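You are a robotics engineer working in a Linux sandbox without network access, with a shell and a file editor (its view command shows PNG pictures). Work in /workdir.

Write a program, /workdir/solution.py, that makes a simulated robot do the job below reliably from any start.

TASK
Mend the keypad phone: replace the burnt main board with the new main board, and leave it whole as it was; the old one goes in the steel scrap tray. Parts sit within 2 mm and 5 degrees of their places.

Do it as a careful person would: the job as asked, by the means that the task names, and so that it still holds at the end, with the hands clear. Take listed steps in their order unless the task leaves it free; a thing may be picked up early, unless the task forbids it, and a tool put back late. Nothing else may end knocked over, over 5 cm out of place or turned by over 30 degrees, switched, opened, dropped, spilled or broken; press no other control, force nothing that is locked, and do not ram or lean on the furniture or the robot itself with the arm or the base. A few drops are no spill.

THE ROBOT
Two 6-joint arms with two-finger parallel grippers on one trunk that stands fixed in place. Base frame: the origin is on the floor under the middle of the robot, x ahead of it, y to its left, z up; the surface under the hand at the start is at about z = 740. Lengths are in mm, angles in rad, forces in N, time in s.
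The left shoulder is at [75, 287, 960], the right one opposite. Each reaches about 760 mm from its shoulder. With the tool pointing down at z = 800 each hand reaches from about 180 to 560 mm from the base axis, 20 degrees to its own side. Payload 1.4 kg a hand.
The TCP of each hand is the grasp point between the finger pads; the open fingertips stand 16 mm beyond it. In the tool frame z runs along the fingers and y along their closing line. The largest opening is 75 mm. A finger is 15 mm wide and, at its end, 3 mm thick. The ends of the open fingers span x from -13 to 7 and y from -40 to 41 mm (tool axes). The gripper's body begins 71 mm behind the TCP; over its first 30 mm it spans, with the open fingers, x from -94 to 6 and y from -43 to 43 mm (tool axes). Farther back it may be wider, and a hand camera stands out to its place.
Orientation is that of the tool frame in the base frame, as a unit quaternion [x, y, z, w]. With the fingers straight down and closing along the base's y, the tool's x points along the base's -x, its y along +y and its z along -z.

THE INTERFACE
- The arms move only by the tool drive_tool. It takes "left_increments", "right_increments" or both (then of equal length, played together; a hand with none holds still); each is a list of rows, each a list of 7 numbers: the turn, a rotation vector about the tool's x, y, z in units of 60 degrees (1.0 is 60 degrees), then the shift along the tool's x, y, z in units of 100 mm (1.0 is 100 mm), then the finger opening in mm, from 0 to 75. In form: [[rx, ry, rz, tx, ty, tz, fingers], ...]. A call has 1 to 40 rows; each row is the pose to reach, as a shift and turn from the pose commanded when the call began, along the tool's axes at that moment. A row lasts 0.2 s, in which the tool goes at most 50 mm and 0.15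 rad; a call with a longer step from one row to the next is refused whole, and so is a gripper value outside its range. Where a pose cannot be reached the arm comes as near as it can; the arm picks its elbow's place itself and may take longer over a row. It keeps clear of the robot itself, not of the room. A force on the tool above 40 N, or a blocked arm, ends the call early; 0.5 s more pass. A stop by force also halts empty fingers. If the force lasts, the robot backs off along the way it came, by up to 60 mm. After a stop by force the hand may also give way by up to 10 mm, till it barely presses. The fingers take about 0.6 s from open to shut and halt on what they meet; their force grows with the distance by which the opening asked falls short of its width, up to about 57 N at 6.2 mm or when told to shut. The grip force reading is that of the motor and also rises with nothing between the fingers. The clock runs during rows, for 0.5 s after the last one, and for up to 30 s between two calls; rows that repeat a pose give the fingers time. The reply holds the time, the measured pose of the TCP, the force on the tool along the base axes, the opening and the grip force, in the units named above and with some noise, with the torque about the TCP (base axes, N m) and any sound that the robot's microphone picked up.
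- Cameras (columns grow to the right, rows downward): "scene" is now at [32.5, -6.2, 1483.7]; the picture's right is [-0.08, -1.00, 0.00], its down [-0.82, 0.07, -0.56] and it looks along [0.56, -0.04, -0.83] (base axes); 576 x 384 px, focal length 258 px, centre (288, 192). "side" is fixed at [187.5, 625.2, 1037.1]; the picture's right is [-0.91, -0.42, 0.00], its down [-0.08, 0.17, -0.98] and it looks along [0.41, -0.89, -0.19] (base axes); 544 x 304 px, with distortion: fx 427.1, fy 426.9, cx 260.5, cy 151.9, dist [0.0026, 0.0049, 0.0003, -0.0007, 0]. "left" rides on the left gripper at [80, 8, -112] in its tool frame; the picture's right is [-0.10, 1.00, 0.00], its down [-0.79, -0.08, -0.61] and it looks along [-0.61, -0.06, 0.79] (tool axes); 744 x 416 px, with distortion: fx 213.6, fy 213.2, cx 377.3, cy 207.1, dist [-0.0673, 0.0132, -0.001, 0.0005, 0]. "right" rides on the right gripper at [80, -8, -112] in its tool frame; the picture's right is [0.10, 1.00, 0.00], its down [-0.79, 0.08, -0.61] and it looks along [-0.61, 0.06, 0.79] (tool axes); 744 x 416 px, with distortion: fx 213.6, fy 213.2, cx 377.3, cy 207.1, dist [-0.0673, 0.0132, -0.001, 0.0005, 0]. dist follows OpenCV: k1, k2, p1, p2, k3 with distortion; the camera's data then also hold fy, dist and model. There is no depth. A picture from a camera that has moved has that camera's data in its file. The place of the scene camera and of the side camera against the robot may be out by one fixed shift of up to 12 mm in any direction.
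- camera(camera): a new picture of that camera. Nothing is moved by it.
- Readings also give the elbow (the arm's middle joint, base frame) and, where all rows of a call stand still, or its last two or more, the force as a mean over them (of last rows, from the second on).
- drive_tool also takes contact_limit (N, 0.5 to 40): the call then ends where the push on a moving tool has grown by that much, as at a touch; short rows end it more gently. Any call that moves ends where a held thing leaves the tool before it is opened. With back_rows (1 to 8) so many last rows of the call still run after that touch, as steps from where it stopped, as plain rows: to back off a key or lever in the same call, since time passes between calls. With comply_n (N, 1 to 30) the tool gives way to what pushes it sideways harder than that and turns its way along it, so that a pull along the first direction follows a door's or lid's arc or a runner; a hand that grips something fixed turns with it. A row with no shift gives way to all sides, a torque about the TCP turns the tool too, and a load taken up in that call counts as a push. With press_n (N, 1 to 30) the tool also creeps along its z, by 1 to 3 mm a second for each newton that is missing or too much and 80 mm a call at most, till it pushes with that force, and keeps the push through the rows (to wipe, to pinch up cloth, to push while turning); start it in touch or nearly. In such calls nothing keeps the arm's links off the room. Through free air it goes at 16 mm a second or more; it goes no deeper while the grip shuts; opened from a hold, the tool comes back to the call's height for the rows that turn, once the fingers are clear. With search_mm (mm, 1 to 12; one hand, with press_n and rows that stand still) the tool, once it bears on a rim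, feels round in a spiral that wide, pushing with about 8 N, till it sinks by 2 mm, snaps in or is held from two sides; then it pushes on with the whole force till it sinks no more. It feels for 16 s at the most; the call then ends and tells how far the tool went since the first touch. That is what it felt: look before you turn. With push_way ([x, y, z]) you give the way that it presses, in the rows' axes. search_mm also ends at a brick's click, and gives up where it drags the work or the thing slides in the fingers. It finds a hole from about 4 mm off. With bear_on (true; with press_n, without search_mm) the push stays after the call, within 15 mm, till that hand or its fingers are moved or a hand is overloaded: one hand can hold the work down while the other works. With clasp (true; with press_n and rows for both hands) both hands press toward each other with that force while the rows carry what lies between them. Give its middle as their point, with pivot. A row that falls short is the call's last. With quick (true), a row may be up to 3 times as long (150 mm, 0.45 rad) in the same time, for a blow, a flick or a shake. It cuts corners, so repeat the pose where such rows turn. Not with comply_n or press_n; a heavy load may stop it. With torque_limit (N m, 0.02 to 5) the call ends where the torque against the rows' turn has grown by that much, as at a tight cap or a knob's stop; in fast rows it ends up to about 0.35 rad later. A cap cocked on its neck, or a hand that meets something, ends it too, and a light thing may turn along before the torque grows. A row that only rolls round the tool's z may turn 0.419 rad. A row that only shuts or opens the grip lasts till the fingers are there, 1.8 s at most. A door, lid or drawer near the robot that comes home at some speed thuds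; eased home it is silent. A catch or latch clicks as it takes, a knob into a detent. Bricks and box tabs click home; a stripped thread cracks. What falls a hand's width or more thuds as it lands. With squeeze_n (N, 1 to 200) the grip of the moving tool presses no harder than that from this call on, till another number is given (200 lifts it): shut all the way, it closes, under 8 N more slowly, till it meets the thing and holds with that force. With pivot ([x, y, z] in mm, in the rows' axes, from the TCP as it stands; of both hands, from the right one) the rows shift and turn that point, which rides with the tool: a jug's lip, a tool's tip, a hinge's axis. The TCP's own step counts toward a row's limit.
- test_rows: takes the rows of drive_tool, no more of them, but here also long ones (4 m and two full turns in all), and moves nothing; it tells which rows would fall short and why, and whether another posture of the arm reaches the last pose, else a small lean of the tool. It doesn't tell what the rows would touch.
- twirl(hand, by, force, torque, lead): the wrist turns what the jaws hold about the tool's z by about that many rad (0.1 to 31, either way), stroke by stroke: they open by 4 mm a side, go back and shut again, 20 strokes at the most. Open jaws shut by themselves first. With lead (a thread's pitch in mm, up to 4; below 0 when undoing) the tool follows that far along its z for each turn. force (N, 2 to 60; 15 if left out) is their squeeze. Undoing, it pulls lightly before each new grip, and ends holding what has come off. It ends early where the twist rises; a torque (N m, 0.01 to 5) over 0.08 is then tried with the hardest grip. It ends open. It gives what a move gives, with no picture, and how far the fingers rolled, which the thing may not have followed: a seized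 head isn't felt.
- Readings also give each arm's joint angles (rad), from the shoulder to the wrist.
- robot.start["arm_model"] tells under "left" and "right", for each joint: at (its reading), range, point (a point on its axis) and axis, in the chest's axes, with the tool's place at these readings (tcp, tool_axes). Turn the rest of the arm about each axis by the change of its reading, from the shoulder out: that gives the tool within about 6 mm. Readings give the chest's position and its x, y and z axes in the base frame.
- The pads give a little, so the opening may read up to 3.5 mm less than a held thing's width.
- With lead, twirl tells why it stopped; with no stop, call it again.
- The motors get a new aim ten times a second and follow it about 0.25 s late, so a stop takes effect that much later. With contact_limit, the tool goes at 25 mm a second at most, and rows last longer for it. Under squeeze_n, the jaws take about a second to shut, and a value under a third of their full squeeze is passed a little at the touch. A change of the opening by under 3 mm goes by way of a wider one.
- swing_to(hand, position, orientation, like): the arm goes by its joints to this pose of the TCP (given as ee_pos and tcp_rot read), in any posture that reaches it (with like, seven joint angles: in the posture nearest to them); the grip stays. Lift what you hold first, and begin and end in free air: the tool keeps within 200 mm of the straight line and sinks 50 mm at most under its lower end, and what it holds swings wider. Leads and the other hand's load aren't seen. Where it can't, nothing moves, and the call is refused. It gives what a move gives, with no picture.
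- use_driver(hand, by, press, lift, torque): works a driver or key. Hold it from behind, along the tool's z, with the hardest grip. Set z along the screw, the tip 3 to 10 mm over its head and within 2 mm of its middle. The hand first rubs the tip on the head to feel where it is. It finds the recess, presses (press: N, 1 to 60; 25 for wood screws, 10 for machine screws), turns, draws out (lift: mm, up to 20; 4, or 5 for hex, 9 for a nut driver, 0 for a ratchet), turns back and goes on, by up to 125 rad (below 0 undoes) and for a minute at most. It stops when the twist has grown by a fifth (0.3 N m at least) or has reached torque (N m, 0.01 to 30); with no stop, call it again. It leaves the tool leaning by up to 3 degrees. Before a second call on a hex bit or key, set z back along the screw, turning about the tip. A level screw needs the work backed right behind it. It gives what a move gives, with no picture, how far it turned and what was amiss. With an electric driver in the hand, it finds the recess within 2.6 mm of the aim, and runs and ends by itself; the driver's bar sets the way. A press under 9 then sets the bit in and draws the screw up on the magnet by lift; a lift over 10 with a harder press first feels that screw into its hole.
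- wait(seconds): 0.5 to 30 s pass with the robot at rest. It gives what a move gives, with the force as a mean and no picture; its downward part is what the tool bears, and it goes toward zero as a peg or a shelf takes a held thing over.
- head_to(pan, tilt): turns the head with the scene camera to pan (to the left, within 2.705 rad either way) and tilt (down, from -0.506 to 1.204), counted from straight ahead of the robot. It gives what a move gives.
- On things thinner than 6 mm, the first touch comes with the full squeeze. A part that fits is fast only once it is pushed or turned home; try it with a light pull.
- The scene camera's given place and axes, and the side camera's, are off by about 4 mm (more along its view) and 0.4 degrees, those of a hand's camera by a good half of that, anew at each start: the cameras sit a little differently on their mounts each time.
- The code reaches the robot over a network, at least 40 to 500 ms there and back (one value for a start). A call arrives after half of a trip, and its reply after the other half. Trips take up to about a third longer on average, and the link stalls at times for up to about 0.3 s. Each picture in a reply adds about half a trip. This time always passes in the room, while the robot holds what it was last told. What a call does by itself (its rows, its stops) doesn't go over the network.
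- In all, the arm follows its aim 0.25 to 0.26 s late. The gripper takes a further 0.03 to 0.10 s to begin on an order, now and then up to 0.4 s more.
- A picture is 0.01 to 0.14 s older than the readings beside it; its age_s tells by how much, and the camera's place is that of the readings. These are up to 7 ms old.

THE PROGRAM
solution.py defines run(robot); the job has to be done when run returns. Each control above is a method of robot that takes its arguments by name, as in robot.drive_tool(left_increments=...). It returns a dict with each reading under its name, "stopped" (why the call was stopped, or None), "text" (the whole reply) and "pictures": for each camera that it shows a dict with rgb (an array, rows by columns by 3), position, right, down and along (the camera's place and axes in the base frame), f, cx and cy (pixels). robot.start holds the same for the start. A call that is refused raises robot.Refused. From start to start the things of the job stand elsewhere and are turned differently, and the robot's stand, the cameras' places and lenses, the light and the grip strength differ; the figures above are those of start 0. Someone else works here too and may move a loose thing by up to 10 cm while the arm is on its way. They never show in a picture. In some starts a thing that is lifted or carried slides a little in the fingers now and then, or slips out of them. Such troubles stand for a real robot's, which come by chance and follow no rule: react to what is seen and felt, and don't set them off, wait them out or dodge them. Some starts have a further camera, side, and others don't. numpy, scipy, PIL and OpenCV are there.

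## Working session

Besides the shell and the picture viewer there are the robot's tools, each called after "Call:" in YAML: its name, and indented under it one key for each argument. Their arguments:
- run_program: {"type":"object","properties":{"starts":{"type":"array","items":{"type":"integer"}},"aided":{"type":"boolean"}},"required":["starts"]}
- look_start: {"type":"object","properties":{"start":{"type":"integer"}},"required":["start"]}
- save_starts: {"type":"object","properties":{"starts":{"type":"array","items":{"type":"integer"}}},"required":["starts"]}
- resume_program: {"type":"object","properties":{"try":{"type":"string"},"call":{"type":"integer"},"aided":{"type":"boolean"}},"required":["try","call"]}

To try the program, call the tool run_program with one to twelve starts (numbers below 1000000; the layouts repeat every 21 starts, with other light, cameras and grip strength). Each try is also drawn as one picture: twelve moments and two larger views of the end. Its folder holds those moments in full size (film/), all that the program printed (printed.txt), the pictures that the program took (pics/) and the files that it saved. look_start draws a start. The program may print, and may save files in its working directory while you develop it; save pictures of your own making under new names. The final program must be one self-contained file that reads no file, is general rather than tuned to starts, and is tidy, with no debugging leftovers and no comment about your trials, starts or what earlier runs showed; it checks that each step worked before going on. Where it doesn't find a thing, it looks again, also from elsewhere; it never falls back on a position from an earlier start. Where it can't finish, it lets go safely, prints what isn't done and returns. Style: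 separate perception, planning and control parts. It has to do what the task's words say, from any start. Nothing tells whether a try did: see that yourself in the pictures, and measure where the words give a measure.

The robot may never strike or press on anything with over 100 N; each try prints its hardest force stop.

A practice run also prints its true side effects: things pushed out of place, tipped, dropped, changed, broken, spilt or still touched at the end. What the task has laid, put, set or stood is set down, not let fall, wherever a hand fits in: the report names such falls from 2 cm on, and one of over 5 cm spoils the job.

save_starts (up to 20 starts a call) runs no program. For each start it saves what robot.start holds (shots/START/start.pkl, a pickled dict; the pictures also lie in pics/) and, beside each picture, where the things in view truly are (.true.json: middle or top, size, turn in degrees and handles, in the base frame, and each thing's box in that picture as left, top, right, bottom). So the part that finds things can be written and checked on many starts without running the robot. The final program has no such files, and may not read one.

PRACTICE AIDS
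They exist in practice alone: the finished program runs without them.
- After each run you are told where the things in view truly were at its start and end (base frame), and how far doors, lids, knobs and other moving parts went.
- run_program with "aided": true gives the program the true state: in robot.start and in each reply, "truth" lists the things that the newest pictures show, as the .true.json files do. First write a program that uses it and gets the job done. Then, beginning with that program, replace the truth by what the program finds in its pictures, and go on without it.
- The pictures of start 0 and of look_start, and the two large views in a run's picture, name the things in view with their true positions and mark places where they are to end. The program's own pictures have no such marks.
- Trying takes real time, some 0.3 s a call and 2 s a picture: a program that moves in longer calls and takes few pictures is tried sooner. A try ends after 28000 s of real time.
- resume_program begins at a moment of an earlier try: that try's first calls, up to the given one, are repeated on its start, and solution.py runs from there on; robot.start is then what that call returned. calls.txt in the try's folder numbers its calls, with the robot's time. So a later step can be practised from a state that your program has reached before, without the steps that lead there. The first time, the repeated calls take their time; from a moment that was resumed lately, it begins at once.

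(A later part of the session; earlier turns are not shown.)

```bash
cd /workdir && cat src/a_geo.py src/b_shapes.py
```

```text
"""Mends the keypad phone: its burnt main board is exchanged for the new one.

The back cover, the battery and the middle frame come off and are laid on the free table, the burnt
board goes into the scrap tray, and the phone is built up again round the new board.

The arms are soft and their readings are off, so all fine work is steered by the hand cameras: edge
models of the jig and of the parts are fitted to the pictures. Lengths are in mm and angles in
degrees, but for joint angles (rad). A pose is a 4 x 4 matrix.
"""
import re
from dataclasses import dataclass, replace

import cv2
import numpy as np
from scipy.spatial.transform import Rotation

# ======================================================================================
# Geometry
# ======================================================================================

UP = np.array([0.0, 0.0, 1.0])


def pose(rotation=np.eye(3), position=(0, 0, 0)):
    matrix = np.eye(4)
    matrix[:3, :3], matrix[:3, 3] = rotation, position
    return matrix


def turn(x=0.0, y=0.0, z=0.0):
    """The rotation matrix of a rotation vector."""
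    return cv2.Rodrigues(np.radians([float(x), float(y), float(z)]))[0]


def turn_of(rotation):
    """The rotation vector of a rotation matrix."""
    return np.degrees(Rotation.from_matrix(rotation).as_rotvec())


def inverse(matrix):
    back = matrix[:3, :3].T
    return pose(back, -back @ matrix[:3, 3])


def apply(matrix, points):
    return np.asarray(points, float) @ matrix[:3, :3].T + matrix[:3, 3]


def twist(vector):
    """The pose of a shift and a rotation vector, six numbers in all."""
    return pose(turn(*vector[3:]), vector[:3])


def twist_of(matrix):
    return np.r_[matrix[:3, 3], turn_of(matrix[:3, :3])]


def shifted(matrix, x=0.0, y=0.0, z=0.0):
    return pose(position=(x, y, z)) @ matrix


def yaw_of(matrix):
    return np.degrees(np.arctan2(matrix[1, 0], matrix[0, 0]))


def tilt_of(matrix):
    return np.degrees(np.arccos(np.clip(matrix[2, 2], -1, 1)))


def level(x, y, z, yaw):
    return pose(turn(z=yaw), (x, y, z))


def between(start, end, share):
    swing = turn_of(end[:3, :3] @ start[:3, :3].T)
    return pose(turn(*swing * share) @ start[:3, :3], start[:3, 3] + share * (end[:3, 3] - start[:3, 3]))


def gap(first, second):
    """The distance and the angle between two poses."""
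    step = twist_of(inverse(first) @ second)
    return np.linalg.norm(step[:3]), np.linalg.norm(step[3:])


def unit(vectors):
    return vectors / (np.linalg.norm(vectors, axis=-1, keepdims=True) + 1e-9)


# ======================================================================================
# What the things look like
#
# The phone's frame has its origin in the middle of the front shell's inner face, x along the
# phone away from the speaker, and z up. A part's own frame is the phone's when it is in its seat.
# ======================================================================================

# How the colour on the inner side of an edge differs from that on the outer side.
ANY, LIGHT, DARK = (0, 0, 0), (1 / 3, 1 / 3, 1 / 3), (-1 / 3, -1 / 3, -1 / 3)
RED, BLUE, YELLOW, REDDER = (1, -0.5, -0.5), (-1, 0, 1), (0.5, 0.5, -1), (1, 0, 0)


class Edges:
    """Points on edges, each with its tangent, its way outward, a direction that has to face the camera, and a colour."""

    def __init__(self, data):
        self.data = data
        self.place, self.tangent, self.outward, self.facing, self.colour = data.transpose(1, 0, 2)

    @classmethod
    def of(cls, *columns):
        return cls(np.stack(np.broadcast_arrays(*[np.asarray(column, float) for column in columns]), 1))

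    def __len__(self):
        return len(self.data)

    def __getitem__(self, chosen):
        return Edges(self.data[chosen])

    def __add__(self, other):
        return Edges(np.concatenate([self.data, other.data]))

    def mirrored(self, axis):
        """These edges together with their mirror image."""
        image = self.data.copy()
        image[:, :4, axis] *= -1
        return self + Edges(image)


def line(start, end, count, outward, facing, colour):
    start, end = np.array(start, float), np.array(end, float)
    shares = (np.arange(count)[:, None] + 0.5) / count
    return Edges.of(start + shares * (end - start), unit(end - start), outward, facing, colour)


def rounded(length, width, radius, counts, middle=(0, 0)):
    """Points and normals round a rounded rectangle; counts are for an end, a side and a corner."""
    points, normals = [], []
    for k in range(4):
        normal = np.array([np.cos(k * np.pi / 2), np.sin(k * np.pi / 2)])
        along = np.array([-normal[1], normal[0]])
        depth, half = (length / 2, width / 2) if k % 2 == 0 else (width / 2, length / 2)
        for i in range(counts[k % 2]):
            points.append(normal * depth + along * (half - radius) * ((2 * i + 1) / counts[k % 2] - 1))
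            normals.append(normal)
        for i in range(counts[2]):
            angle = (i + 0.5) / counts[2] * np.pi / 2
            normals.append(normal * np.cos(angle) + along * np.sin(angle))
            points.append(normal * (depth - radius) + along * (half - radius) + normals[-1] * radius)
    return np.array(points) + middle, np.array(normals)


def rectangle(x0, x1, y0, y1, ends, sides):
    return rounded(x1 - x0, y1 - y0, 0.3, (ends, sides, 0), ((x0 + x1) / 2, (y0 + y1) / 2))


def circle(x, radius):
    return rounded(2 * radius, 2 * radius, radius, (0, 0, 4), (x, 0))


def polygon(corners, count):
    corners = np.array(corners, float)
    sides = np.roll(corners, -1, 0) - corners
    points = corners[:, None] + np.linspace(0.15, 0.85, count)[:, None] * sides[:, None]
    return points.reshape(-1, 2), np.repeat(unit(sides[:, ::-1] * (1, -1)), count, 0)


def loop(outline, z, colour, stretch="all"):
    """A level outline at height z: all of it, or the stretch that is "near" to or "far" from the camera."""
    points, normals = (np.c_[column, np.zeros(len(column))] for column in outline)
    facing = {"all": UP, "near": normals, "far": -normals}[stretch]
    return Edges.of(points + z * UP, np.cross(UP, normals), normals, facing, colour)


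def prism(outline, bottom, top, colour):
    """The silhouette of an upright prism."""
    return loop(outline, top, colour, "far") + loop(outline, bottom, colour, "near")


def block(x0, x1, y0, y1, z0, z1):
    """A solid that hides what lies behind it: its pose and two opposite corners."""
    return np.eye(4), np.array([x0, y0, z0], float), np.array([x1, y1, z1], float)


def slab(x, y, z0, z1):
    """Solids for a plate with round corners."""
    return [block(-x, x, 6 - y, y - 6, z0, z1), block(6 - x, x - 6, -y, y, z0, z1)]


def placed(matrix, solids):
    return [(matrix @ own, low, high) for own, low, high in solids]


def jig_edges():
    x, y, inner, foot, top = 70.3, 33.3, 55.6, -22.0, -0.9
    quarter = (line((x, 0, foot), (x, y, foot), 12, -UP, (1, 0, 0), DARK)
               + line((x, 0, top), (x, y, top), 8, (1, 0, 0), (1, 0, 0), LIGHT)
               + line((x, 0, top), (x, y, top), 12, (1, 0, 0), (-1, 0, 0), DARK)
               + line((x, y, foot + 1), (x, y, top - 1), 8, (0, 1, 0), (0, -1, 0), DARK)
               + line((x, y, foot + 1), (x, y, top - 1), 8, (1, 0, 0), (-1, 0, 0), DARK)
               + line((inner, y, foot), (x, y, foot), 7, -UP, (0, 1, 0), DARK)
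               + line((inner, y, top), (x, y, top), 6, (0, 1, 0), (0, -1, 0), DARK)
               + line((inner, 25.2, foot), (inner, y, foot), 4, -UP, (-1, 0, 0), DARK)
               + line((0, 23.3, foot), (50, 23.3, foot), 10, -UP, (0, 1, 0), DARK))
    return (quarter.mirrored(0).mirrored(1)
            + loop(rounded(168.8, 82.8, 5.8, (10, 18, 2)), -22.1, ANY, "far")
            + loop(rounded(168.8, 82.8, 5.8, (16, 28, 2)), -23.2, LIGHT, "near"))


def cover_edges():
    edges = prism(rounded(127.5, 59.2, 9.1, (16, 30, 5)), -0.3, 10.8, RED)
    for k in range(6):
        edges += loop(rounded(17.3, 2.2, 1.09, (0, 3, 1), (-43.8, (k - 2.5) * 4.97)), 11.0, DARK)
    return edges


def battery_edges():
    return (prism(rectangle(-14.0, 37.9, -16.7, 16.7, 12, 16), 4.4, 9.6, BLUE)
            + loop(polygon([(22.1, -7.2), (35.7, 0), (22.1, 7.2)], 6), 9.6, REDDER)
            + loop(rectangle(-9.3, 14.7, -13.7, -7.2, 3, 9), 9.6, REDDER))


def frame_marks():
    """The label in the battery's bay, the speaker's window, and the shaded faces of the walls that run across."""
    edges = (loop(rectangle(-11.1, 34.8, -14.0, 14.0, 12, 16), 4.25, LIGHT)
             + loop(rectangle(-53.9, -33.9, -13.9, 13.9, 10, 8), 4.4, ANY))
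    for x, z, facing, outward in ((-18, 4.25, -1, -1), (-18, 8.7, -1, 1), (-15, 4.25, 1, -1), (-15, 8.7, 1, 1), (39, 8.7, -1, 1),
                                  (41.8, 4.25, 1, -1), (41.8, 8.7, 1, 1), (-60.1, 5.4, -1, -1), (60, 5.4, 1, -1)):
        edges += line((x, -17, z), (x, 17, z), 10, outward * UP, (facing, 0, 0), DARK)
    return edges


def frame_edges():
    return prism(rounded(124.0, 56.0, 7.5, (14, 28, 5)), 0.4, 5.4, ANY) + frame_marks()


def speaker_edges():
    box = rectangle(-52.9, -35.3, -13.3, 13.3, 8, 6)
    return (loop(box, 8.7, ANY) + loop(box, 1.35, ANY, "near")
            + loop(circle(-44.0, 5.9), 8.7, DARK) + loop(circle(-44.0, 7.5), 8.7, LIGHT))


def board_edges():
    return (prism(rounded(114.2, 49.5, 4.5, (12, 22, 2)), 0.0, 1.35, BLUE) + speaker_edges()
            + loop(rectangle(-24.1, -12.1, 5.8, 17.95, 6, 6), 2.3, LIGHT)
            + loop(rectangle(-26.25, -10.15, -19.55, -4.5, 7, 7), 2.5, LIGHT)
            + loop(rectangle(-5.25, 21.1, -15.1, 15.1, 12, 11), 2.8, LIGHT)
            + loop(rectangle(49.85, 55.7, -4.05, 4.05, 5, 4), 2.65, LIGHT))


def tray_edges():
    """The tray's own frame lies in the middle of its floor."""
    return (loop(rounded(145, 85, 11, (12, 20, 2)), 13.5, DARK)
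            + loop(rounded(135, 77, 6, (12, 20, 1)), 3.0, LIGHT, "far")
            + loop(rounded(149, 89, 13, (8, 14, 1)), 13.5, LIGHT, "far")
            + loop(rounded(148, 88, 13, (8, 14, 1)), -2.0, LIGHT, "near"))


def finger_edges(opening):
    a, b, c, d, e, f = np.array([(5.1, 0.4, 15.6), (-7.1, 0.1, 13.8), (-48.6, 2.0, -34.1),
                                 (6.0, 2.9, 15.1), (6.2, 7.6, -12.4), (6.5, 19.4, -41.4)]) + (0, opening / 2, 0)
    inward, outward, always = (0, -1, 0), (0, 1, 0), (0, 0, 0)
    return (line(a, b, 5, inward, always, DARK) + line(b, c, 16, inward, always, DARK)[:13]
            + line(d, e, 12, outward, always, DARK) + line(e, f, 16, outward, always, DARK)
            + line(a, d, 3, (0.6, 0, 0.8), always, DARK)).mirrored(1)


def gripper_hulls(opening):
    """Convex hulls of the two fingers and the gripper's body, in the tool frame."""
    finger = np.array([(5.1, 0.2, 15.6), (-7.1, 0, 13.8), (-49, 1, -34), (8, 0, -65), (6, 2.9, 15.1),
                       (6.2, 7.6, -12.4), (6.5, 19.4, -41.4), (8, 22, -70), (-50, 20, -55)]) + (0, opening / 2, 0)
    body = [(x, y, z) for x in (8, -90) for y in (-46, 46) for z in (-62, -100)] + [(-15, 0, -175)]
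    return finger, finger * (1, -1, 1), body


@dataclass(eq=False)
class Shape:
    edges: Edges
    solids: list     # its parts that can hide its own edges
    bulk: list       # all of it, as it hides other things
    half: tuple      # half its length and width
    bottom: float
    face: float      # the height of most of its edges
    least: float     # the least score that is believed where the thing is expected
    marks: Edges = None   # the edges that stand out when it is in its seat, if not all do


JIG_SOLIDS = ([block(57, 69.5, -32.6, 32.6, -21, -2), block(-69.5, -57, -32.6, 32.6, -21, -2),
               block(-64, 64, -22, 22, -21, -4), block(-82, 82, -40.5, 40.5, -27, -23.6)] + slab(63, 29.5, -3.5, -0.5))
FRAME_WALLS = ([block(x - 1.3, x + 1.3, -19.5, 19.5, 4.5, 8.5) for x in (-16.5, 40.4)]
               + [block(x - 1.2, x + 1.2, -19, 19, 5.2, 9.3) for x in (-58.5, 58.5)]
               + [block(x - 7, x + 7, y - 1.2, y + 1.2, 5.2, 9.3) for x in (-48, 48) for y in (-25, 25)])
SPEAKER = [block(-51.5, -35.5, -12, 12, 1.5, 8.6)]

JIG = Shape(jig_edges(), JIG_SOLIDS, JIG_SOLIDS, (85, 42), -30.0, -10.0, 0.45)
TRAY = Shape(tray_edges(), [], [], (75, 45), -4.0, 11.0, 0.38)
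COVER = Shape(cover_edges(), [], slab(65, 31, 0, 11), (64, 30), 0.0, 10.0, 0.65)
BATTERY = Shape(battery_edges(), [], [block(-15.5, 39.5, -18, 18, 4.4, 10)], (39, 17), 4.4, 9.0, 0.62)
FRAME = Shape(frame_edges(), FRAME_WALLS, slab(63, 29, 0.4, 5.4) + FRAME_WALLS, (62, 28), 0.4, 4.0, 0.45, frame_marks())
BOARD = Shape(board_edges(), SPEAKER, slab(58, 26, 0, 2.5) + SPEAKER, (57, 25), 0.0, 2.0, 0.38, speaker_edges())
```

```bash
cd /workdir && cat src/c_see.py src/d_plan.py
```

```text
# ======================================================================================
# Perception
# ======================================================================================

class Picture:
    """A camera's picture with its lens, and the camera's pose as the robot reads it."""

    def __init__(self, data):
        self.image = cv2.GaussianBlur(data["rgb"].astype(np.float32), (0, 0), 0.5)
        axes = np.array([data["right"], data["down"], data["along"]]).T
        self.camera = pose(Rotation.from_matrix(axes).as_matrix(), data["position"])
        self.focal = np.array([data["f"], data.get("fy", data["f"])])
        self.centre = np.array([data["cx"], data["cy"]]) - 0.5
        self.distortion = np.array(data.get("dist", np.zeros(5)), float)
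        self.masked = np.ones(self.image.shape[:2], np.uint8)
        self.masked[3:-3, 3:-3] = 0

    def project(self, points):
        """The pixels of points in the camera's frame."""
        x, y = (points[..., axis] / np.maximum(points[..., 2], 1.0) for axis in (0, 1))
        k1, k2, p1, p2, k3 = self.distortion
        r = np.minimum(x * x + y * y, 6.0)
        gain = 1 + r * (k1 + r * (k2 + r * k3))
        bent = [x * gain + 2 * p1 * x * y + p2 * (r + 2 * x * x), y * gain + p1 * (r + 2 * y * y) + 2 * p2 * x * y]
        return np.stack(bent, -1) * self.focal + self.centre

    def sample(self, pixels):
        u, v = pixels[..., 0].astype(np.float32), pixels[..., 1].astype(np.float32)
        return cv2.remap(self.image, u, v, cv2.INTER_LINEAR, borderMode=cv2.BORDER_REPLICATE)

    def shows(self, points):
        """Which points in the camera's frame fall on a usable part of the picture."""
        pixels = np.clip(np.rint(self.project(points)).astype(int), 0, np.array(self.masked.shape[::-1]) - 1)
        ahead = (points[..., 2] > 20) & (np.hypot(points[..., 0], points[..., 1]) < 2.3 * points[..., 2])
        return ahead & (self.masked[pixels[..., 1], pixels[..., 0]] == 0)

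    def mask_gripper(self, mount, opening):
        covered = np.zeros_like(self.masked)
        for hull in gripper_hulls(opening):
            corners = np.rint(self.project(apply(inverse(mount), hull))).astype(np.int32)
            cv2.fillConvexPoly(covered, cv2.convexHull(corners), 1)
        self.masked |= cv2.dilate(covered, np.ones((7, 7), np.uint8))


class PlanView:
    """A square piece of a level plane, as a picture shows it, seen from above."""

    def __init__(self, picture, camera, middle, reach, cell):
        self.eye, self.cell = camera[:3, 3], cell
        self.corner = np.array(middle, float) - (reach, reach, 0)
        steps = np.arange(2 * int(reach / cell) + 1) * cell
        self.places = self.corner + np.stack([*np.meshgrid(steps, steps), np.zeros((len(steps),) * 2)], -1)
        seen = apply(inverse(camera), self.places)
        self.image, self.valid = picture.sample(picture.project(seen)), picture.shows(seen)

    def project(self, points):
        """The cells in which points of the room appear."""
        rays = points - self.eye
        hits = self.eye + rays * (self.corner[2] - self.eye[2]) / rays[:, 2:]
        return (hits - self.corner)[:, :2] / self.cell


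def hidden(points, eye, solids):
    """Which points lie behind one of the solids; all are in one frame."""
    behind = np.zeros(len(points), bool)
    for matrix, low, high in solids:
        starts = apply(inverse(matrix), points)
        rays = apply(inverse(matrix), eye) - starts + 1e-9
        bounds = np.array([low - starts, high - starts]) / rays
        enter, leave = bounds.min(0).max(1), bounds.max(0).min(1)
        behind |= (enter < leave) & (leave > 0) & (enter < 1)
    return behind


def in_sight(edges, eye, solids):
    facing = ((eye - edges.place) * edges.facing).sum(1) >= 0
    return edges[facing & ~hidden(edges.place, eye, solids)]


def traced(view, edges, matrix):
    """Where edges appear in a view: places, outward normals, and pixels per mm along them."""
    places = view.project(apply(matrix, edges.place))
    along = (view.project(apply(matrix, edges.place + 0.2 * edges.tangent)) - places) / 0.2
    outward = view.project(apply(matrix, edges.place + 0.2 * edges.outward)) - places
    normals = unit(along[:, ::-1] * (1, -1))
    normals *= np.where((outward * normals).sum(1, keepdims=True) < 0, -1, 1)
    return places, normals, np.linalg.norm(along, axis=1)


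def sensitivity(picture, edges, matrix, pixels, normals):
    """How far each edge point moves along its normal for a unit of each of the pose's six freedoms."""
    moved = [picture.project(apply(matrix @ twist(step), edges.place)) for step in 0.01 * np.eye(6)]
    return ((np.array(moved) - pixels) * normals).sum(2).T / 0.01


def steps_across(picture, edges, pixels, normals, reach, count):
    """Offsets and strengths of the clearest colour steps of the right kind along each normal."""
    offsets = np.arange(-reach - 1.5, reach + 1.51, 0.5)
    track = pixels[:, None] + offsets[:, None] * normals[:, None]
    aside = (normals[:, ::-1] * (1, -1))[:, None]
    profile = sum(picture.sample(track + k * aside) for k in (-1, 0, 1)) / 3
    change = (profile[:, :-4] + profile[:, 1:-3] - profile[:, 3:-1] - profile[:, 4:]) / 2
    step = np.where(edges.colour.any(1)[:, None], (change * edges.colour[:, None]).sum(2), np.sqrt((change ** 2).mean(2)))
    before, here, after = step[:, :-2], step[:, 1:-1], step[:, 2:]
    peak = (here > before) & (here >= after) & (here > 0)
    places = np.where(peak, offsets[3:-3] + 0.25 * (before - after) / np.minimum(before - 2 * here + after, -1e-6), 0)
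    contrast = here / (profile[:, 3:-3].mean(2) + 40)
    share = np.maximum(here, 0) / here.max(1, keepdims=True).clip(1e-6)
    strengths = np.where(peak, contrast ** 2 / (contrast ** 2 + 0.06 ** 2) * np.sqrt(share), 0)
    best = np.argsort(-strengths, 1)[:, :count]
    return np.take_along_axis(places, best, 1), np.take_along_axis(strengths, best, 1)


@dataclass
class Match:
    pose: np.ndarray   # of the thing in the camera's frame
    score: float       # the share of its visible edges that the picture bears out


def fit(picture, model, guess, doubt, solids=(), tries=60):
    """Fits edges to a picture near a guessed pose; doubt is the guess's spread in the model's six freedoms."""
    doubt, matrix = np.asarray(doubt, float), guess
    for stage in range(3):
        edges = in_sight(model, inverse(matrix)[:3, 3], solids)
        edges = edges[picture.shows(apply(matrix, edges.place))]
        if len(edges) < 0.12 * len(model):
            return Match(guess, 0.0)
        pixels, normals, scale = traced(picture, edges, matrix)
        slopes, weights = sensitivity(picture, edges, matrix, pixels, normals), np.minimum(scale, 1.5)
        so_far = twist_of(inverse(guess) @ matrix)
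        moves, reach, widths = np.zeros((1, 6)), 3, (0.8, 0.6, 0.5, 0.5)
        if stage == 0:
            reach = int(np.clip(2.5 * np.median(np.linalg.norm(slopes * doubt, axis=1)), 3, 30))
            moves = np.r_[moves, np.random.default_rng(0).normal(size=(tries, 6)) * doubt * 0.8]
            widths = np.geomspace(max(reach / 4, 1.2), 0.6, 12)
        offsets, strengths = steps_across(picture, edges, pixels, normals, reach, 6 if stage == 0 else 3)
        for width in widths:
            support = strengths * np.exp(-0.5 * ((offsets - (moves @ slopes.T)[..., None]) / width) ** 2)
            total = support.sum(2)
            trust = weights * total / (total + 0.15) / (4 * width ** 2)
            targets = (support * offsets).sum(2) / (total + 1e-9)
            stiffness = (trust[:, None] * slopes.T) @ slopes + np.diag(doubt ** -2)
            moves = np.linalg.solve(stiffness, ((trust * targets) @ slopes - so_far / doubt ** 2)[..., None])[..., 0]
        best = np.argmax(support.max(2) @ weights - (((moves + so_far) / doubt) ** 2).sum(1))
        matrix = matrix @ twist(moves[best])
    return Match(matrix, np.minimum(1.5 * support[best].max(1), 1) @ weights / weights.sum())


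def edge_evidence(view, colour, directions):
    """For each of so many directions, a map of how well an edge of this colour with that normal is borne out."""
    smooth = cv2.GaussianBlur(view.image, (0, 0), 0.8)
    light = smooth.mean(2, keepdims=True) + 40
    gx, gy = (cv2.Sobel(smooth, cv2.CV_32F, *order) / (4 * light) for order in ((1, 0), (0, 1)))
    if any(colour):
        gx, gy = (-(gradient * np.float32(colour)).sum(2, keepdims=True) for gradient in (gx, gy))
    size = np.sqrt((gx ** 2 + gy ** 2).mean(2)) + 1e-6
    strength = size ** 2 / (size ** 2 + 0.06 ** 2)
    maps = []
    for angle in np.arange(directions) * 2 * np.pi / directions:
        across = gx * np.cos(angle) + gy * np.sin(angle)
        agreement = (across[..., 0].clip(0) if any(colour) else np.sqrt((across ** 2).mean(2))) / size
        spread = cv2.GaussianBlur(cv2.dilate(np.float32(strength * agreement ** 6), np.ones((2, 2))), (0, 0), 0.8)
        maps.append(np.where(view.valid, spread, np.float32(0.2)))
    return maps


def likely_places(picture, camera, shape, middle, reach, cell, count):
    """The best few level poses for a shape within reach of a place, by sliding it over the plan view."""
    border = int(1.25 * np.hypot(*shape.half) / cell) + 4
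    view = PlanView(picture, camera, np.add(middle, shape.face * UP), reach + border * cell, cell)
    evidence = {colour: edge_evidence(view, colour, 24) for colour in set(map(tuple, shape.edges.colour))}
    span, yaws = len(view.image) - 2 * border, np.arange(-180, 180, 4)
    votes = np.zeros((len(yaws), span, span), np.float32)
    for layer, yaw in zip(votes, yaws):
        trial = level(*middle, yaw)
        edges = in_sight(shape.edges, apply(inverse(trial), view.eye), shape.solids)
        cells, normals, _ = traced(view, edges, trial)
        starts = np.clip(np.rint(cells - (len(view.image) - 1) / 2).astype(int) + border, 0, 2 * border)
        bins = np.rint(np.arctan2(normals[:, 1], normals[:, 0]) * 24 / (2 * np.pi)).astype(int) % 24
        for (u, v), direction, colour in zip(starts, bins, edges.colour):
            layer += evidence[tuple(colour)][direction][v:v + span, u:u + span]
    found, near = [], int(12 / cell)
    for _ in range(count):
        k, v, u = np.unravel_index(np.argmax(votes), votes.shape)
        found.append(level(*view.places[v + border, u + border, :2], middle[2], yaws[k]))
        votes[np.arange(k - 4, k + 5) % len(yaws), max(v - near, 0):v + near + 1, max(u - near, 0):u + near + 1] = 0
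    return found


def search(picture, camera, shape, middle, reach, cell, doubt):
    """Matches of a shape that lies about level within reach of a place, the best first."""
    matches = [fit(picture, shape.edges, inverse(camera) @ place, doubt, shape.solids)
               for place in likely_places(picture, camera, shape, middle, reach, cell, 4)]
    return sorted(matches, key=lambda match: -match.score)


def follow(picture, model, guess, near, far, solids=()):
    """Fits edges where they are expected; a fit from further off is taken only if it is clearly better."""
    close = fit(picture, model, guess, near, solids, 30)
    wide = fit(picture, model, guess, far, solids, 200)
    if max(close.score, wide.score) < 0.8:
        for shift in 1.3 * np.r_[np.eye(3), -np.eye(3)] * far[:3]:
            wide = max(wide, fit(picture, model, guess @ pose(position=shift), far, solids), key=lambda match: match.score)
    return wide if wide.score > close.score + 0.06 else close


def true_mount(picture, given, opening):
    """The hand camera's pose in the tool frame, corrected by where it sees the fingers."""
    match = fit(picture, finger_edges(opening), inverse(given), (2, 2, 3, 0.15, 0.15, 0.15))
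    return inverse(match.pose) if match.score > 0.6 else given


def clutter(picture, middle, reach):
    """The places on the table's plane that show anything but a plain surface."""
    view = PlanView(picture, picture.camera, middle, reach, 4.0)
    smooth = cv2.GaussianBlur(view.image, (0, 0), 1.0)
    slope = np.hypot(cv2.Sobel(smooth, cv2.CV_32F, 1, 0), cv2.Sobel(smooth, cv2.CV_32F, 0, 1)).max(2)
    return view.places[(slope > 0.3 * (smooth.mean(2) + 40)) | ~view.valid]


# ======================================================================================
# Planning
# ======================================================================================

TABLE = 740.0                                  # about; the hand cameras refine every height
BENCH, BENCH_REACH = (470.0, 0.0), 390.0       # the stretch of table that the hands can serve
DOWNWARD = np.diag([-1.0, 1.0, -1.0])
FINGERTIP = np.array([6.0, 0.0, 15.3])         # the fingers' lowest corner, in the tool frame
STIFFNESS = np.array([80, 80, 80, 10, 10, 10.0])                # of the joints, N m / rad
PLAY = np.array([0.004, 0.013, -0.015, 0.010, 0.008, 0.005])    # how far friction holds each joint off its aim


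@dataclass(eq=False)
class Thing:
    name: str
    shape: Shape
    lies_at: float           # the height of its frame over the table, where it is first looked for
    pose: np.ndarray = None  # where it was last seen
    lost: bool = False       # whether it has been missed there since
    snapped: bool = False    # whether catches hold it in the phone


@dataclass(eq=False)
class Part(Thing):
    point: tuple = None      # where the fingertips hold it
    depth: tuple = None      # the lowest and highest fingertip that still give a good hold
    yaws: tuple = None       # the directions from which the hand may come
    width: float = None      # between the fingers
    opening: float = None
    hover: float = None      # how far above its seat it is clear of everything
    snaps: bool = False      # whether it has catches


def phone_parts():
    board = dict(point=(-44, 0, 3.8), depth=(2.0, 6.0), yaws=(90, -90), width=17.2, opening=34, hover=6)
    return (Part("back cover", COVER, 30, point=(0, 0, 2.5), depth=(0, 5.5), yaws=(0, 180),
                 width=58.8, opening=75, hover=12, snaps=True),
            Part("battery", BATTERY, 30, point=(12, 0, 5.8), depth=(4, 7.4), yaws=(0, 180),
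                 width=32.8, opening=46, hover=9),
            Part("middle frame", FRAME, 30, point=(0, 0, 1.7), depth=(0.3, 2.9), yaws=(0, 180),
                 width=55.0, opening=68, hover=9, snaps=True),
            Part("burnt board", BOARD, 30, **board), Part("new board", BOARD, 14, **board))


class Arm:
    """The kinematics of one arm."""

    JOINTS = [0, 1, 3, 4, 5, 6]

    def __init__(self, start, side):
        model = start["arm_model"][side]
        chest = pose(np.array(start["chest axes"]).T, start["chest position"])
        self.zero, self.limits = np.array(model["at"])[self.JOINTS], np.array(model["range"])[self.JOINTS]
        self.points = apply(chest, np.array(model["point"])[self.JOINTS])
        self.axes = unit(np.array(model["axis"])[self.JOINTS] @ chest[:3, :3].T)
        self.tool = chest @ pose(Rotation.from_matrix(np.array(model["tool_axes"]).T).as_matrix(), model["tcp"])
        self.rest = pose(DOWNWARD, (230, 300 if side == "left" else -300, 1000))

    def forward(self, angles):
        """The tool's pose and its Jacobian."""
        matrix, axes, points = np.eye(4), [], []
        for axis, point, angle in zip(self.axes, self.points, angles - self.zero):
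            axes.append(matrix[:3, :3] @ axis)
            points.append(apply(matrix, point))
            swing = cv2.Rodrigues(axis * angle)[0]
            matrix = matrix @ pose(swing, point - swing @ point)
        tool = matrix @ self.tool
        return tool, np.vstack([np.cross(axes, tool[:3, 3] - points).T, np.transpose(axes)])

    def solve(self, goal, angles=(0.3, 0.7, 1.3, 0.9, 1.57, 0.0)):
        """The joint angles for a tool pose, and whether they reach it."""
        angles, scale = np.array(angles), np.array([1, 1, 1, 200, 200, 200.0])
        for _ in range(25):
            tool, jacobian = self.forward(angles)
            error = scale * np.r_[goal[:3, 3] - tool[:3, 3], cv2.Rodrigues(goal[:3, :3] @ tool[:3, :3].T)[0].ravel()]
            if np.linalg.norm(error) < 0.02:
                return angles, True
            jacobian = jacobian * scale[:, None]
            step = np.linalg.solve(jacobian.T @ jacobian + 4 * np.eye(6), jacobian.T @ error)
            angles = angles + step * min(1, 0.4 / np.abs(step).max())
        return angles, False

    def ease(self, goal):
        """About 1 for a steady posture; less as the elbow straightens or a joint nears its end."""
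        angles, reached = self.solve(goal)
        room = min((angles - self.limits[:, 0]).min(), (self.limits[:, 1] - angles).min())
        return min(angles[2], 0.95, 0.3 + 4 * room) if reached else -1.0

    def yielding(self, angles, force):
        """How far the joints' aims must lie beyond the joints for the fingertips to push with this force."""
        tool, jacobian = self.forward(angles)
        return jacobian.T @ np.r_[force, np.cross(tool[:3, :3] @ FINGERTIP, force)] / 1000 / STIFFNESS


def hand_at(tip, yaw, lean):
    """The tool pose with its fingertips at a place, leaning back toward its camera's side."""
    rotation = turn(z=yaw) @ DOWNWARD @ turn(y=-lean)
    return pose(rotation, np.array(tip, float) - rotation @ FINGERTIP)


def grip_on(part, yaw, lean):
    """The tool's pose in a part's frame; the pads bear 3 mm ahead of their lowest corner."""
    return hand_at(part.point - turn(z=yaw) @ (3, 0, 0), yaw, lean)


def choose_grip(arms, part, fine, rough=()):
    """The side and grip that serve best at all the part's given poses, and how well they serve."""
    options = []
    for side, arm in arms.items():
        for yaw in part.yaws:
            for lean in range(15, 50, 5):
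                grip = grip_on(part, yaw, lean)
                ease = min([arm.ease(shifted(place @ grip, z=15)) for place in fine]
                           + [arm.ease(shifted(place @ grip, z=25)) + 0.25 for place in rough])
                options.append((ease - 0.004 * (lean - 15), side, grip))
    ease, side, grip = max(options, key=lambda option: option[0])
    return side, grip, ease


def footprint(shape, place, margin):
    """Points that cover a shape's ground plan and a margin round it."""
    xs, ys = (np.linspace(-half - margin, half + margin, int(half / 3)) for half in shape.half)
    return apply(place, [(x, y, 0) for x in xs for y in ys])


def overlaps(shape, place, points, margin):
    """Whether any of the points lies on a shape's ground plan or within a margin (along, across) of it."""
    return (np.abs(apply(inverse(place), points)[:, :2]) < np.add(shape.half, margin)).all(1).any()


def choose_parking(arm, part, grip, phone, taken):
    """A free spot on the table near the phone from which the part can be picked up again with the same grip."""
    x, y = phone[:2, 3]
    spots = [level(x - back, y + aside, TABLE - part.shape.bottom, yaw_of(phone))
             for back in range(90, 250, 10) for aside in range(-220, 221, 10)]
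    spots.sort(key=lambda spot: np.linalg.norm(spot[:2, 3] - (x, y)))
    for needed in (0.95, 0.85, 0.7):
        for spot in spots:
            if not overlaps(part.shape, spot, taken, (14, 26)) and arm.ease(spot @ grip) >= needed:
                return spot
    return None


def viewpoint(arm, place, swing=0.0):
    """A tool pose from which the hand camera overlooks a place; swing turns it round that place."""
    outward = np.asarray(place[:2]) - arm.points[0][:2]
    yaw = np.clip(np.degrees(np.arctan2(outward[1], outward[0])), -25, 25) + swing
    for back in range(60, 300, 20):
        tool = hand_at((*place[:2], TABLE + 150) - turn(z=yaw) @ (back, 0, 0), yaw, 20)
        if arm.ease(tool) >= 0.9:
            return tool
    return None
```

```bash
cd /workdir && cat src/e_act.py
```

```text
# ======================================================================================
# Control: one hand
# ======================================================================================

class Setback(Exception):
    """A step went wrong in a way that another try may put right."""


class Stuck(Exception):
    """The job cannot be finished."""


class Hand:
    """Drives one hand in the room's frame, allowing for the error of its readings as last seen at the jig."""

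    def __init__(self, robot, side):
        self.robot, self.side, self.arm = robot, side, Arm(robot.start, side)
        self.note(robot.start)
        self.command, self.opening = self.reading, 75.0 if self.width > 74 else self.width
        picture = Picture(robot.start["pictures"][side])
        self.mount = true_mount(picture, inverse(self.reading) @ picture.camera, self.opening)
        self.sightings = []                      # pairs of a reading and the pose that was seen with it
        self.bias = (np.eye(3), np.zeros(3))
        self.trim = np.zeros(3)                  # what the arm has lately fallen short by
        self.load = self.hold = None             # the part in the fingers, and its pose in the tool frame
        self.resting = False

    # ---- readings

    def note(self, reply):
        self.reading = pose(Rotation.from_quat(reply[f"{self.side}_tcp_rot"]).as_matrix(), reply[f"{self.side}_ee_pos"])
        self.angles = np.array(reply[f"{self.side}_joint angles"])[Arm.JOINTS]
        self.width, self.squeeze = reply[f"{self.side}_grip_width"], reply[f"{self.side}_grasp_force"]

    @property
    def tool(self):
        return pose(self.bias[0] @ self.reading[:3, :3], self.reading[:3, 3] + self.bias[1])

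    @property
    def camera(self):
        return self.tool @ self.mount

    def as_read(self, tool):
        return pose(self.bias[0].T @ tool[:3, :3], tool[:3, 3] - self.bias[1])

    def sighted(self, camera):
        """Takes note of where the hand's camera truly is."""
        tool = camera @ inverse(self.mount)
        self.bias = (tool[:3, :3] @ self.reading[:3, :3].T, tool[:3, 3] - self.reading[:3, 3])
        self.sightings = [old for old in self.sightings if np.dot(gap(old[0], tool), (1, 3)) > 60] + [(tool, self.bias)]

    def recall(self, tool):
        """Goes by the error that was seen in the posture most like this one."""
        if self.sightings:
            self.bias = min(self.sightings, key=lambda old: np.dot(gap(old[0], tool), (1, 3)))[1]

    def look(self):
        picture = Picture(self.robot.camera(camera=self.side)["pictures"][self.side])
        picture.mask_gripper(self.mount, self.width)
        return picture

    # ---- moves

    def drive(self, path):
        """Plays poses, given as the robot reads them, one for each row."""
        self.resting = False
        for first in range(0, len(path), 40):
            stretch = path[first:first + 40]
            steps = [twist_of(inverse(self.command) @ row) for row in stretch]
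            rows = [[*(step[3:] / 60).tolist(), *(step[:3] / 100).tolist(), float(self.opening)] for step in steps]
            reply = self.robot.drive_tool(**{f"{self.side}_increments": rows})
            self.note(reply)
            cut_short = reply["stopped"] or "out of reach" in reply["text"]
            self.command = self.reading if cut_short else stretch[-1]
            if self.load:
                part = self.load
                part.pose = self.tool @ self.hold
                for sound in re.findall("snap|pop", " ".join(re.findall("heard.*", reply["text"]))):
                    part.snapped = sound == "snap"
                if self.squeeze < 12 or abs(self.width - part.width) > 6:
                    self.load = None
                    raise Setback(f"the {part.name} left the fingers")
            if cut_short:
                raise Setback(f"the {self.side} hand {reply['stopped'] or 'cannot reach so far'}")

    def route(self, goals, stride):
        path = [self.command]
        for goal in goals:
            start, end = path[-1], self.as_read(goal)
            distance, angle = gap(start, end)
            count = int(max(distance / stride, angle / 6)) + 1
            path += [between(start, end, (k + 1) / count) for k in range(count)]
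        return path[1:]

    def go(self, *goals, stride=30.0, pause=0):
        path = self.route(goals, stride)
        self.drive(path + path[-1:] * pause)

    def travel(self, goal, height):
        """Goes up to a safe height, across, and down to the goal."""
        start = self.tool
        if start[2, 3] < height - 5:
            self.go(shifted(start, z=height + 4 - start[2, 3]), stride=15)
        self.recall(goal)
        self.trim = np.zeros(3)
        self.go(shifted(goal, z=max(height - goal[2, 3], 0)), goal, pause=2)

    def shaken(self, aims, swings):
        """Rows that shake the joints about these aims, so that friction does not hold them off."""
        return [self.arm.forward(aim + PLAY * swing * (-1) ** k)[0] for k, (aim, swing) in enumerate(zip(aims, swings))]

    def settle(self, goal, within, tries=4):
        """Brings the fingertips to a goal, again and again till the readings are within a box about it."""
        for _ in range(tries):
            above, aim = (shifted(goal, *self.trim + lift * UP) for lift in (4, 0))
            high, low = (self.arm.solve(self.as_read(tool), self.angles)[0] for tool in (above, aim))
            aims = low + np.outer(np.linspace(1, -1, 16).clip(0), high - low)
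            self.drive(self.route([above], 10) + self.shaken(aims, np.linspace(2.5, 0, 16)))
            miss = apply(goal, FINGERTIP) - apply(self.tool, FINGERTIP)
            self.trim = np.clip(self.trim + 0.4 * miss, -4, 4)
            if (np.abs(miss) < within).all():
                return

    def ease_in(self, goal, force):
        """Lowers the hand to a goal, and bears down there with a force while a dying shake lets things slide."""
        start = self.arm.solve(self.command, self.angles)[0]
        end = self.arm.solve(self.as_read(shifted(goal, *self.trim)), self.angles)[0]
        push = self.arm.yielding(end, -force * UP)
        aims = ([start + share * (end - start) for share in np.linspace(0.15, 1, 6)]
                + [end + share * push for share in np.linspace(0.2, 2.4, 12).clip(0, 1)])
        self.drive(self.shaken(aims, np.r_[np.full(6, 1.8), np.linspace(1.8, 0, 12)]))

    def relax(self):
        """Stops pushing and pulling: aims at where the hand is."""
        self.go(self.tool, stride=8)

    def set_fingers(self, opening):
        self.opening = opening
        self.drive([self.command] * 2)

    def let_go(self, opening):
        """Opens where it is and rises clear."""
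        self.load = None
        self.relax()
        self.set_fingers(opening)
        self.go(shifted(self.tool, z=12), shifted(self.tool, z=32), stride=8, pause=2)

    def rest(self):
        if not self.resting:
            self.opening = 75.0 if self.load is None else self.opening
            self.travel(self.arm.rest, TABLE + 110)
            self.resting = True


# ======================================================================================
# Control: the job
# ======================================================================================

CLEAR = 24.0          # a part that is so far above its seat passes over the phone
NEAR, FAR = (1.2, 1.2, 1.2, 0.8, 0.8, 0.8), (6, 6, 5, 2.5, 2.5, 3)
SLID = (4, 4, 3, 5, 7, 6)
AIMS = [(0, 0)] * 3 + [(0.8, 0), (0, 0.8), (-0.8, 0), (0, -0.8), (0, 0), (0.8, 0.8), (-0.8, -0.8), (0.8, -0.8), (-0.8, 0.8)]


class Repair:
    def __init__(self, robot):
        self.robot = robot
        self.hands = {side: Hand(robot, side) for side in ("left", "right")}
        self.arms = {side: hand.arm for side, hand in self.hands.items()}
        self.hand = self.hands["left"]   # the one at work
        self.parts = self.cover, self.battery, self.frame, self.burnt, self.new = phone_parts()
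        self.tray = Thing("scrap tray", TRAY, 6)
        self.phone = self.clutter = None

    def steps(self):
        outer = (self.cover, self.battery, self.frame)
        return ([("find the phone, the new board and the tray", self.survey, ())]
                + [(f"take off the {part.name}", self.transfer, (part, self.park)) for part in outer]
                + [("put the burnt board in the scrap tray", self.transfer, (self.burnt, self.scrap))]
                + [(f"fit the {part.name}", self.transfer, (part, self.install)) for part in (self.new, *outer[::-1])])

    # ---- finding things

    def use(self, side):
        """Takes the hand of that side for the work, with the other one out of its way."""
        self.hands["right" if side == "left" else "left"].rest()
        self.hand = self.hands[side]
        return self.hand

    def overview(self):
        for hand in self.hands.values():
            hand.rest()
        return Picture(self.robot.camera(camera="scene")["pictures"]["scene"])

    def is_other(self, thing, place):
        """Whether a place is that of some other thing that could be mistaken for this one."""
        rivals = [part.pose for part in self.parts if part.shape is thing.shape and part is not thing]
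        rivals += [self.phone] if thing is self.tray else []
        return any(rival is not None and gap(rival, place)[0] < 40 for rival in rivals)

    def spot(self, picture, thing, height):
        """Where the scene camera shows a thing, the likeliest place first."""
        matches = search(picture, picture.camera, thing.shape, (*BENCH, TABLE + height), BENCH_REACH, 3.0, (3, 3, 3, 0.5, 0.5, 2))
        places = [picture.camera @ match.pose for match in matches if match.score > 0.35]
        return [level(*place[:2, 3], TABLE + height, yaw_of(place)) for place in places if not self.is_other(thing, place)]

    def survey(self):
        picture = self.overview()
        self.clutter = clutter(picture, (*BENCH, TABLE), BENCH_REACH)
        for place in self.spot(picture, self.cover, self.cover.lies_at):
            self.phone = place
            side = choose_grip(self.arms, self.cover, [place])[0]
            if self.find_jig(self.use(side), closed=True):
                break
        else:
            raise Stuck("the keypad phone is not to be found")
        for part in (self.burnt, self.frame, self.battery, self.cover):
            part.pose, part.snapped = self.phone, part.snaps
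        for thing in (self.new, self.tray):
            thing.pose = next(iter(self.spot(picture, thing, thing.lies_at)), None)
            if thing.pose is None:
                self.locate(thing)

    def find_jig(self, hand, closed=False):
        """Shows a hand the jig from above, which tells how far its readings are off."""
        shape = replace(JIG, solids=JIG.solids + COVER.bulk)
        for swing in (0, 25, -25):
            view = viewpoint(hand.arm, self.phone[:3, 3], swing)
            if view is None:
                continue
            hand.travel(view, TABLE + 110)
            picture = hand.look()
            match = search(picture, hand.camera, shape, self.phone[:3, 3], 70, 2.0, (4, 4, 8, 2.5, 2.5, 2))[0]
            if match.score < JIG.least + 0.1:
                continue
            ways = [match.pose, match.pose @ pose(turn(z=180))]
            if closed:
                scores = [fit(picture, COVER.edges, way, NEAR).score for way in ways]
                if max(scores) < COVER.least:
                    continue
                found = ways[np.argmax(scores)]
                if gap(hand.camera @ found, self.phone)[1] > 90:
                    self.phone = self.phone @ pose(turn(z=180))
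            found = min(ways, key=lambda way: gap(hand.camera @ way, self.phone)[1])
            hand.sightings = []
            hand.sighted(self.phone @ inverse(found))
            return True
        return False

    def shading(self, shape, place, part=None):
        """The solids that may hide a shape at a place, in its own frame; the parts are listed from the top down."""
        solids, above = list(shape.solids), True
        for other in self.parts:
            if other is part:
                above = False
            elif other.pose is not None and gap(other.pose, place)[0] < 150:
                solids += placed(inverse(place) @ other.pose, other.shape.bulk if above else other.shape.solids)
        return solids

    def landmarks(self, hand):
        """The edges that a hand's camera can see of the jig and of the parts in their seats."""
        eye = apply(inverse(self.phone), hand.camera[:3, 3])
        edges = in_sight(JIG.edges, eye, self.shading(JIG, self.phone))
        for part in self.parts:
            if part.pose is not None and part is not hand.load and self.is_seated(part, 2.0):
                edges += in_sight(part.shape.marks or part.shape.edges, eye, self.shading(part.shape, self.phone, part))
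        return edges

    def observe(self, hand, thing=None, picture=None):
        """One look: finds the held part in the fingers, the hand at the phone, and a thing where it is expected."""
        picture = picture or hand.look()
        part = hand.load
        if part:
            match = follow(picture, part.shape.edges, inverse(hand.mount) @ hand.hold, NEAR, SLID, self.shading(part.shape, part.pose, part))
            if match.score < part.shape.least:
                raise Setback(f"the {part.name} does not lie in the fingers as it should")
            hand.hold = hand.mount @ match.pose
        if np.linalg.norm(hand.tool[:2, 3] - self.phone[:2, 3]) < 75:
            match = follow(picture, self.landmarks(hand), inverse(hand.camera) @ self.phone, NEAR, FAR)
            if match.score < JIG.least:
                raise Setback("the phone is not seen where it should be")
            hand.sighted(self.phone @ inverse(match.pose))
        if part:
            part.pose = hand.tool @ hand.hold
        if thing:
            match = follow(picture, thing.shape.edges, inverse(hand.camera) @ thing.pose, NEAR, FAR, self.shading(thing.shape, thing.pose, thing))
            thing.lost = match.score < thing.shape.least
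            if thing.lost:
                raise Setback(f"the {thing.name} is not seen where it should be")
            thing.pose = hand.camera @ match.pose
            thing.snapped = thing.snapped and self.is_seated(thing, 4.0)
            if thing.snapped:
                thing.pose = self.phone

    def look_round(self, hand, thing, place):
        """Searches the hand's picture for a thing near a place."""
        picture = hand.look()
        matches = [match for height in (3 - thing.shape.bottom, 30)
                   for match in search(picture, hand.camera, thing.shape, (*place[:2, 3], TABLE + height), 130, 1.6, (3, 3, 8, 4, 4, 3))
                   if match.score >= thing.shape.least + 0.1 and not self.is_other(thing, hand.camera @ match.pose)]
        if matches:
            thing.pose, thing.lost = hand.camera @ max(matches, key=lambda match: match.score).pose, False
        return bool(matches)

    def locate(self, thing, side=None):
        """Looks for a thing round where it was, then where the scene camera suggests, then all along the bench."""
        def places():
            if thing.pose is not None:
                yield thing.pose, 0
            yield from ((place, 0) for place in self.spot(self.overview(), thing, 3 - thing.shape.bottom)[:2])
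            if thing.pose is not None:
                yield from ((thing.pose, swing) for swing in (30, -30))
            yield from ((pose(position=(x, y, TABLE)), 0) for y in (200, 0, -200) for x in (380, 560))

        for place, swing in places():
            for choice in (side, "left" if place[1, 3] > 0 else "right"):
                view = viewpoint(self.arms[choice], place[:3, 3], swing) if choice else None
                if view is not None:
                    self.use(choice).travel(view, TABLE + 110)
                    if self.look_round(self.hand, thing, place):
                        return
                    break
        raise Stuck(f"the {thing.name} is not to be found")

    def misfit(self, part):
        """How far a part is from its seat: shifts and turns in the phone's frame."""
        return twist_of(inverse(self.phone) @ part.pose)

    def is_seated(self, part, slack=1.0):
        off = self.misfit(part) / slack
        lifted_edge = off[2] + np.abs(np.radians(off[3:5])) @ part.shape.half[::-1]
        return (np.abs(off[:2]) < 1.6).all() and abs(off[5]) < 2.5 and off[2] < 0.8 and lifted_edge < 1.5

    def is_home(self, part):
        """Whether a part was heard to snap in or, if it has no catches, seen in its seat."""
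        return part.snapped if part.snaps else self.is_seated(part)

    # ---- moving parts

    def transfer(self, part, put):
        """Picks a part up and puts it somewhere; after a setback it is looked for and taken afresh."""
        for attempt in range(10):
            try:
                if attempt:
                    self.recover(part)
                    if put == self.install and self.is_seated(part, 2.5):
                        self.inspect(part, self.plan(part, put))
                        if self.is_home(part):
                            return
                self.pick(part, self.plan(part, put))
                put(self.hand, part)
                return
            except Setback as setback:
                print(f"Setback: {setback}.")
        raise Stuck(f"the {part.name} could not be handled")

    def plan(self, part, put):
        """Chooses the hand and the grip for a part."""
        fine = [part.pose] + ([self.phone] if put == self.install else [])
        side, grip, ease = choose_grip(self.arms, part, fine, [self.in_tray()] if put == self.scrap else [])
        if ease < 0.3:
            raise Stuck(f"the {part.name} lies out of reach")
        if not self.use(side).sightings and not self.find_jig(self.hand):
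            raise Stuck(f"the {side} hand cannot see the jig")
        return grip

    def recover(self, part):
        """Frees the hand, and finds the part and whatever else has been missed."""
        hand = self.hand
        if hand.load:
            self.lay_down(hand, self.parking(hand, part))
        elif not hand.resting:
            hand.let_go(part.opening)
        if not self.find_jig(hand):
            raise Stuck(f"the {hand.side} hand cannot see the jig")
        if self.tray.lost:
            self.locate(self.tray, hand.side)
        self.locate(part, hand.side)

    def inspect(self, part, grip):
        """Looks at a part from just above its grip."""
        self.hand.opening = part.opening
        self.hand.travel(shifted(part.pose @ grip, z=34), TABLE + 75)
        self.observe(self.hand, part)

    def pick(self, part, grip):
        hand = self.hand
        self.inspect(part, grip)
        for _ in range(7):
            if self.is_seated(part, 2.0):
                part.pose = self.phone
            if self.straddles(hand, part, grip):
                break
            hand.settle(part.pose @ grip, (2, 2, 0.9))
            self.observe(hand, part)
        else:
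            raise Setback(f"the fingers do not settle round the {part.name}")
        hand.set_fingers(part.width - 9)
        if hand.squeeze < 12 or abs(hand.width - part.width) > 1.8:
            raise Setback(f"the fingers missed the {part.name}")
        hand.load, hand.hold = part, inverse(hand.tool) @ part.pose
        self.lift(hand, part)

    def straddles(self, hand, part, grip):
        """Whether both fingertips stand where closing them gives a good hold."""
        tool = inverse(part.pose) @ hand.tool
        tips = apply(tool, [FINGERTIP + (0, side * part.width / 2, 0) for side in (-1, 1)])
        aside = np.abs(tips.mean(0) - apply(grip, FINGERTIP))[:2].max()
        return aside < 3 and gap(tool, grip)[1] < 3 and part.depth[0] <= tips[:, 2].min() and tips[:, 2].max() <= part.depth[1]

    def lift(self, hand, part):
        start = hand.tool
        for pull in (CLEAR + 4, 50):
            hand.go(shifted(start, z=pull), stride=2.5, pause=1)
            if hand.tool[2, 3] > start[2, 3] + 12:
                break
        else:
            hand.load = None
            raise Setback(f"the {part.name} does not come free")
        part.snapped = False
        self.observe(hand)

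    def carry(self, hand, place):
        """Takes the held part over the phone's height to a place."""
        tool = place @ inverse(hand.hold)
        hand.travel(tool, tool[2, 3] + self.phone[2, 3] + CLEAR - place[2, 3])

    def lay_down(self, hand, place):
        part = hand.load
        self.carry(hand, shifted(place, z=18))
        hand.go(shifted(place @ inverse(hand.hold), z=-11), stride=4)
        hand.let_go(part.opening)

    def parking(self, hand, part):
        taken = [self.clutter] + [footprint(thing.shape, thing.pose, 10) for thing in (*self.parts, self.tray) if thing is not part]
        spot = choose_parking(hand.arm, part, inverse(hand.hold), self.phone, np.concatenate(taken))
        if spot is None:
            raise Stuck(f"there is no room for the {part.name}")
        return spot

    def park(self, hand, part):
        self.lay_down(hand, self.parking(hand, part))
        self.observe(hand, part)

    def in_tray(self):
        """The burnt board's place in the tray, turned as it was in the phone."""
        yaw = yaw_of(self.phone) + (yaw_of(self.tray.pose) - yaw_of(self.phone) + 90) % 180 - 90
        return level(*self.tray.pose[:3, 3], yaw)

    def scrap(self, hand, part):
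        self.carry(hand, shifted(self.in_tray(), z=45))
        self.observe(hand, self.tray)
        self.lay_down(hand, self.in_tray())
        picture = hand.look()
        for thing in (part, self.tray):
            self.observe(hand, thing, picture)
        corners = apply(inverse(self.tray.pose), footprint(part.shape, part.pose, 0))
        if (np.abs(corners) > (*TRAY.half, 10)).any():
            raise Setback("the burnt board does not lie flat in the tray")

    def install(self, hand, part):
        self.carry(hand, shifted(self.phone, z=CLEAR + 4))
        self.observe(hand)
        for aim in AIMS:
            seat = self.phone @ pose(position=(*aim, 0))
            self.line_up(hand, part, shifted(seat, z=part.hover))
            for force in (3, 7):
                hand.ease_in(seat @ inverse(hand.hold), force)
                self.observe(hand)
                if self.is_home(part) or np.abs(self.misfit(part)[:2]).max() > 1.6:
                    break
            if self.is_home(part):
                break
            hand.go(shifted(hand.tool, z=part.hover + 4), stride=5)
        else:
            raise Setback(f"the {part.name} does not go into its seat")
        hand.let_go(part.opening)
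        self.observe(hand, part)
        if not self.is_home(part):
            raise Setback(f"the {part.name} is not in its seat")

    def line_up(self, hand, part, place):
        for _ in range(3):
            hand.settle(place @ inverse(hand.hold), (1.0, 1.0, 2.5))
            self.observe(hand)
            off = twist_of(inverse(place) @ part.pose)
            if np.abs(off[:2]).max() < 1.2 and np.abs(off[3:]).max() < 1.0:
                return

    def withdraw(self):
        """Sets down whatever is still held and takes both hands away."""
        for hand in self.hands.values():
            try:
                if hand.load:
                    self.lay_down(hand, self.parking(hand, hand.load))
                hand.rest()
            except (Setback, Stuck, self.robot.Refused) as trouble:
                print(f"The {hand.side} hand is not back at rest: {trouble}.")


def run(robot):
    repair = Repair(robot)
    steps = repair.steps()
    for done, (words, action, arguments) in enumerate(steps):
        try:
            action(*arguments)
        except (Setback, Stuck, robot.Refused) as trouble:
            print(f"Stopped, since {trouble}. Not done: {'; '.join(step[0] for step in steps[done:])}.")
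            break
        print(f"Done: {words}.")
    repair.withdraw()
```

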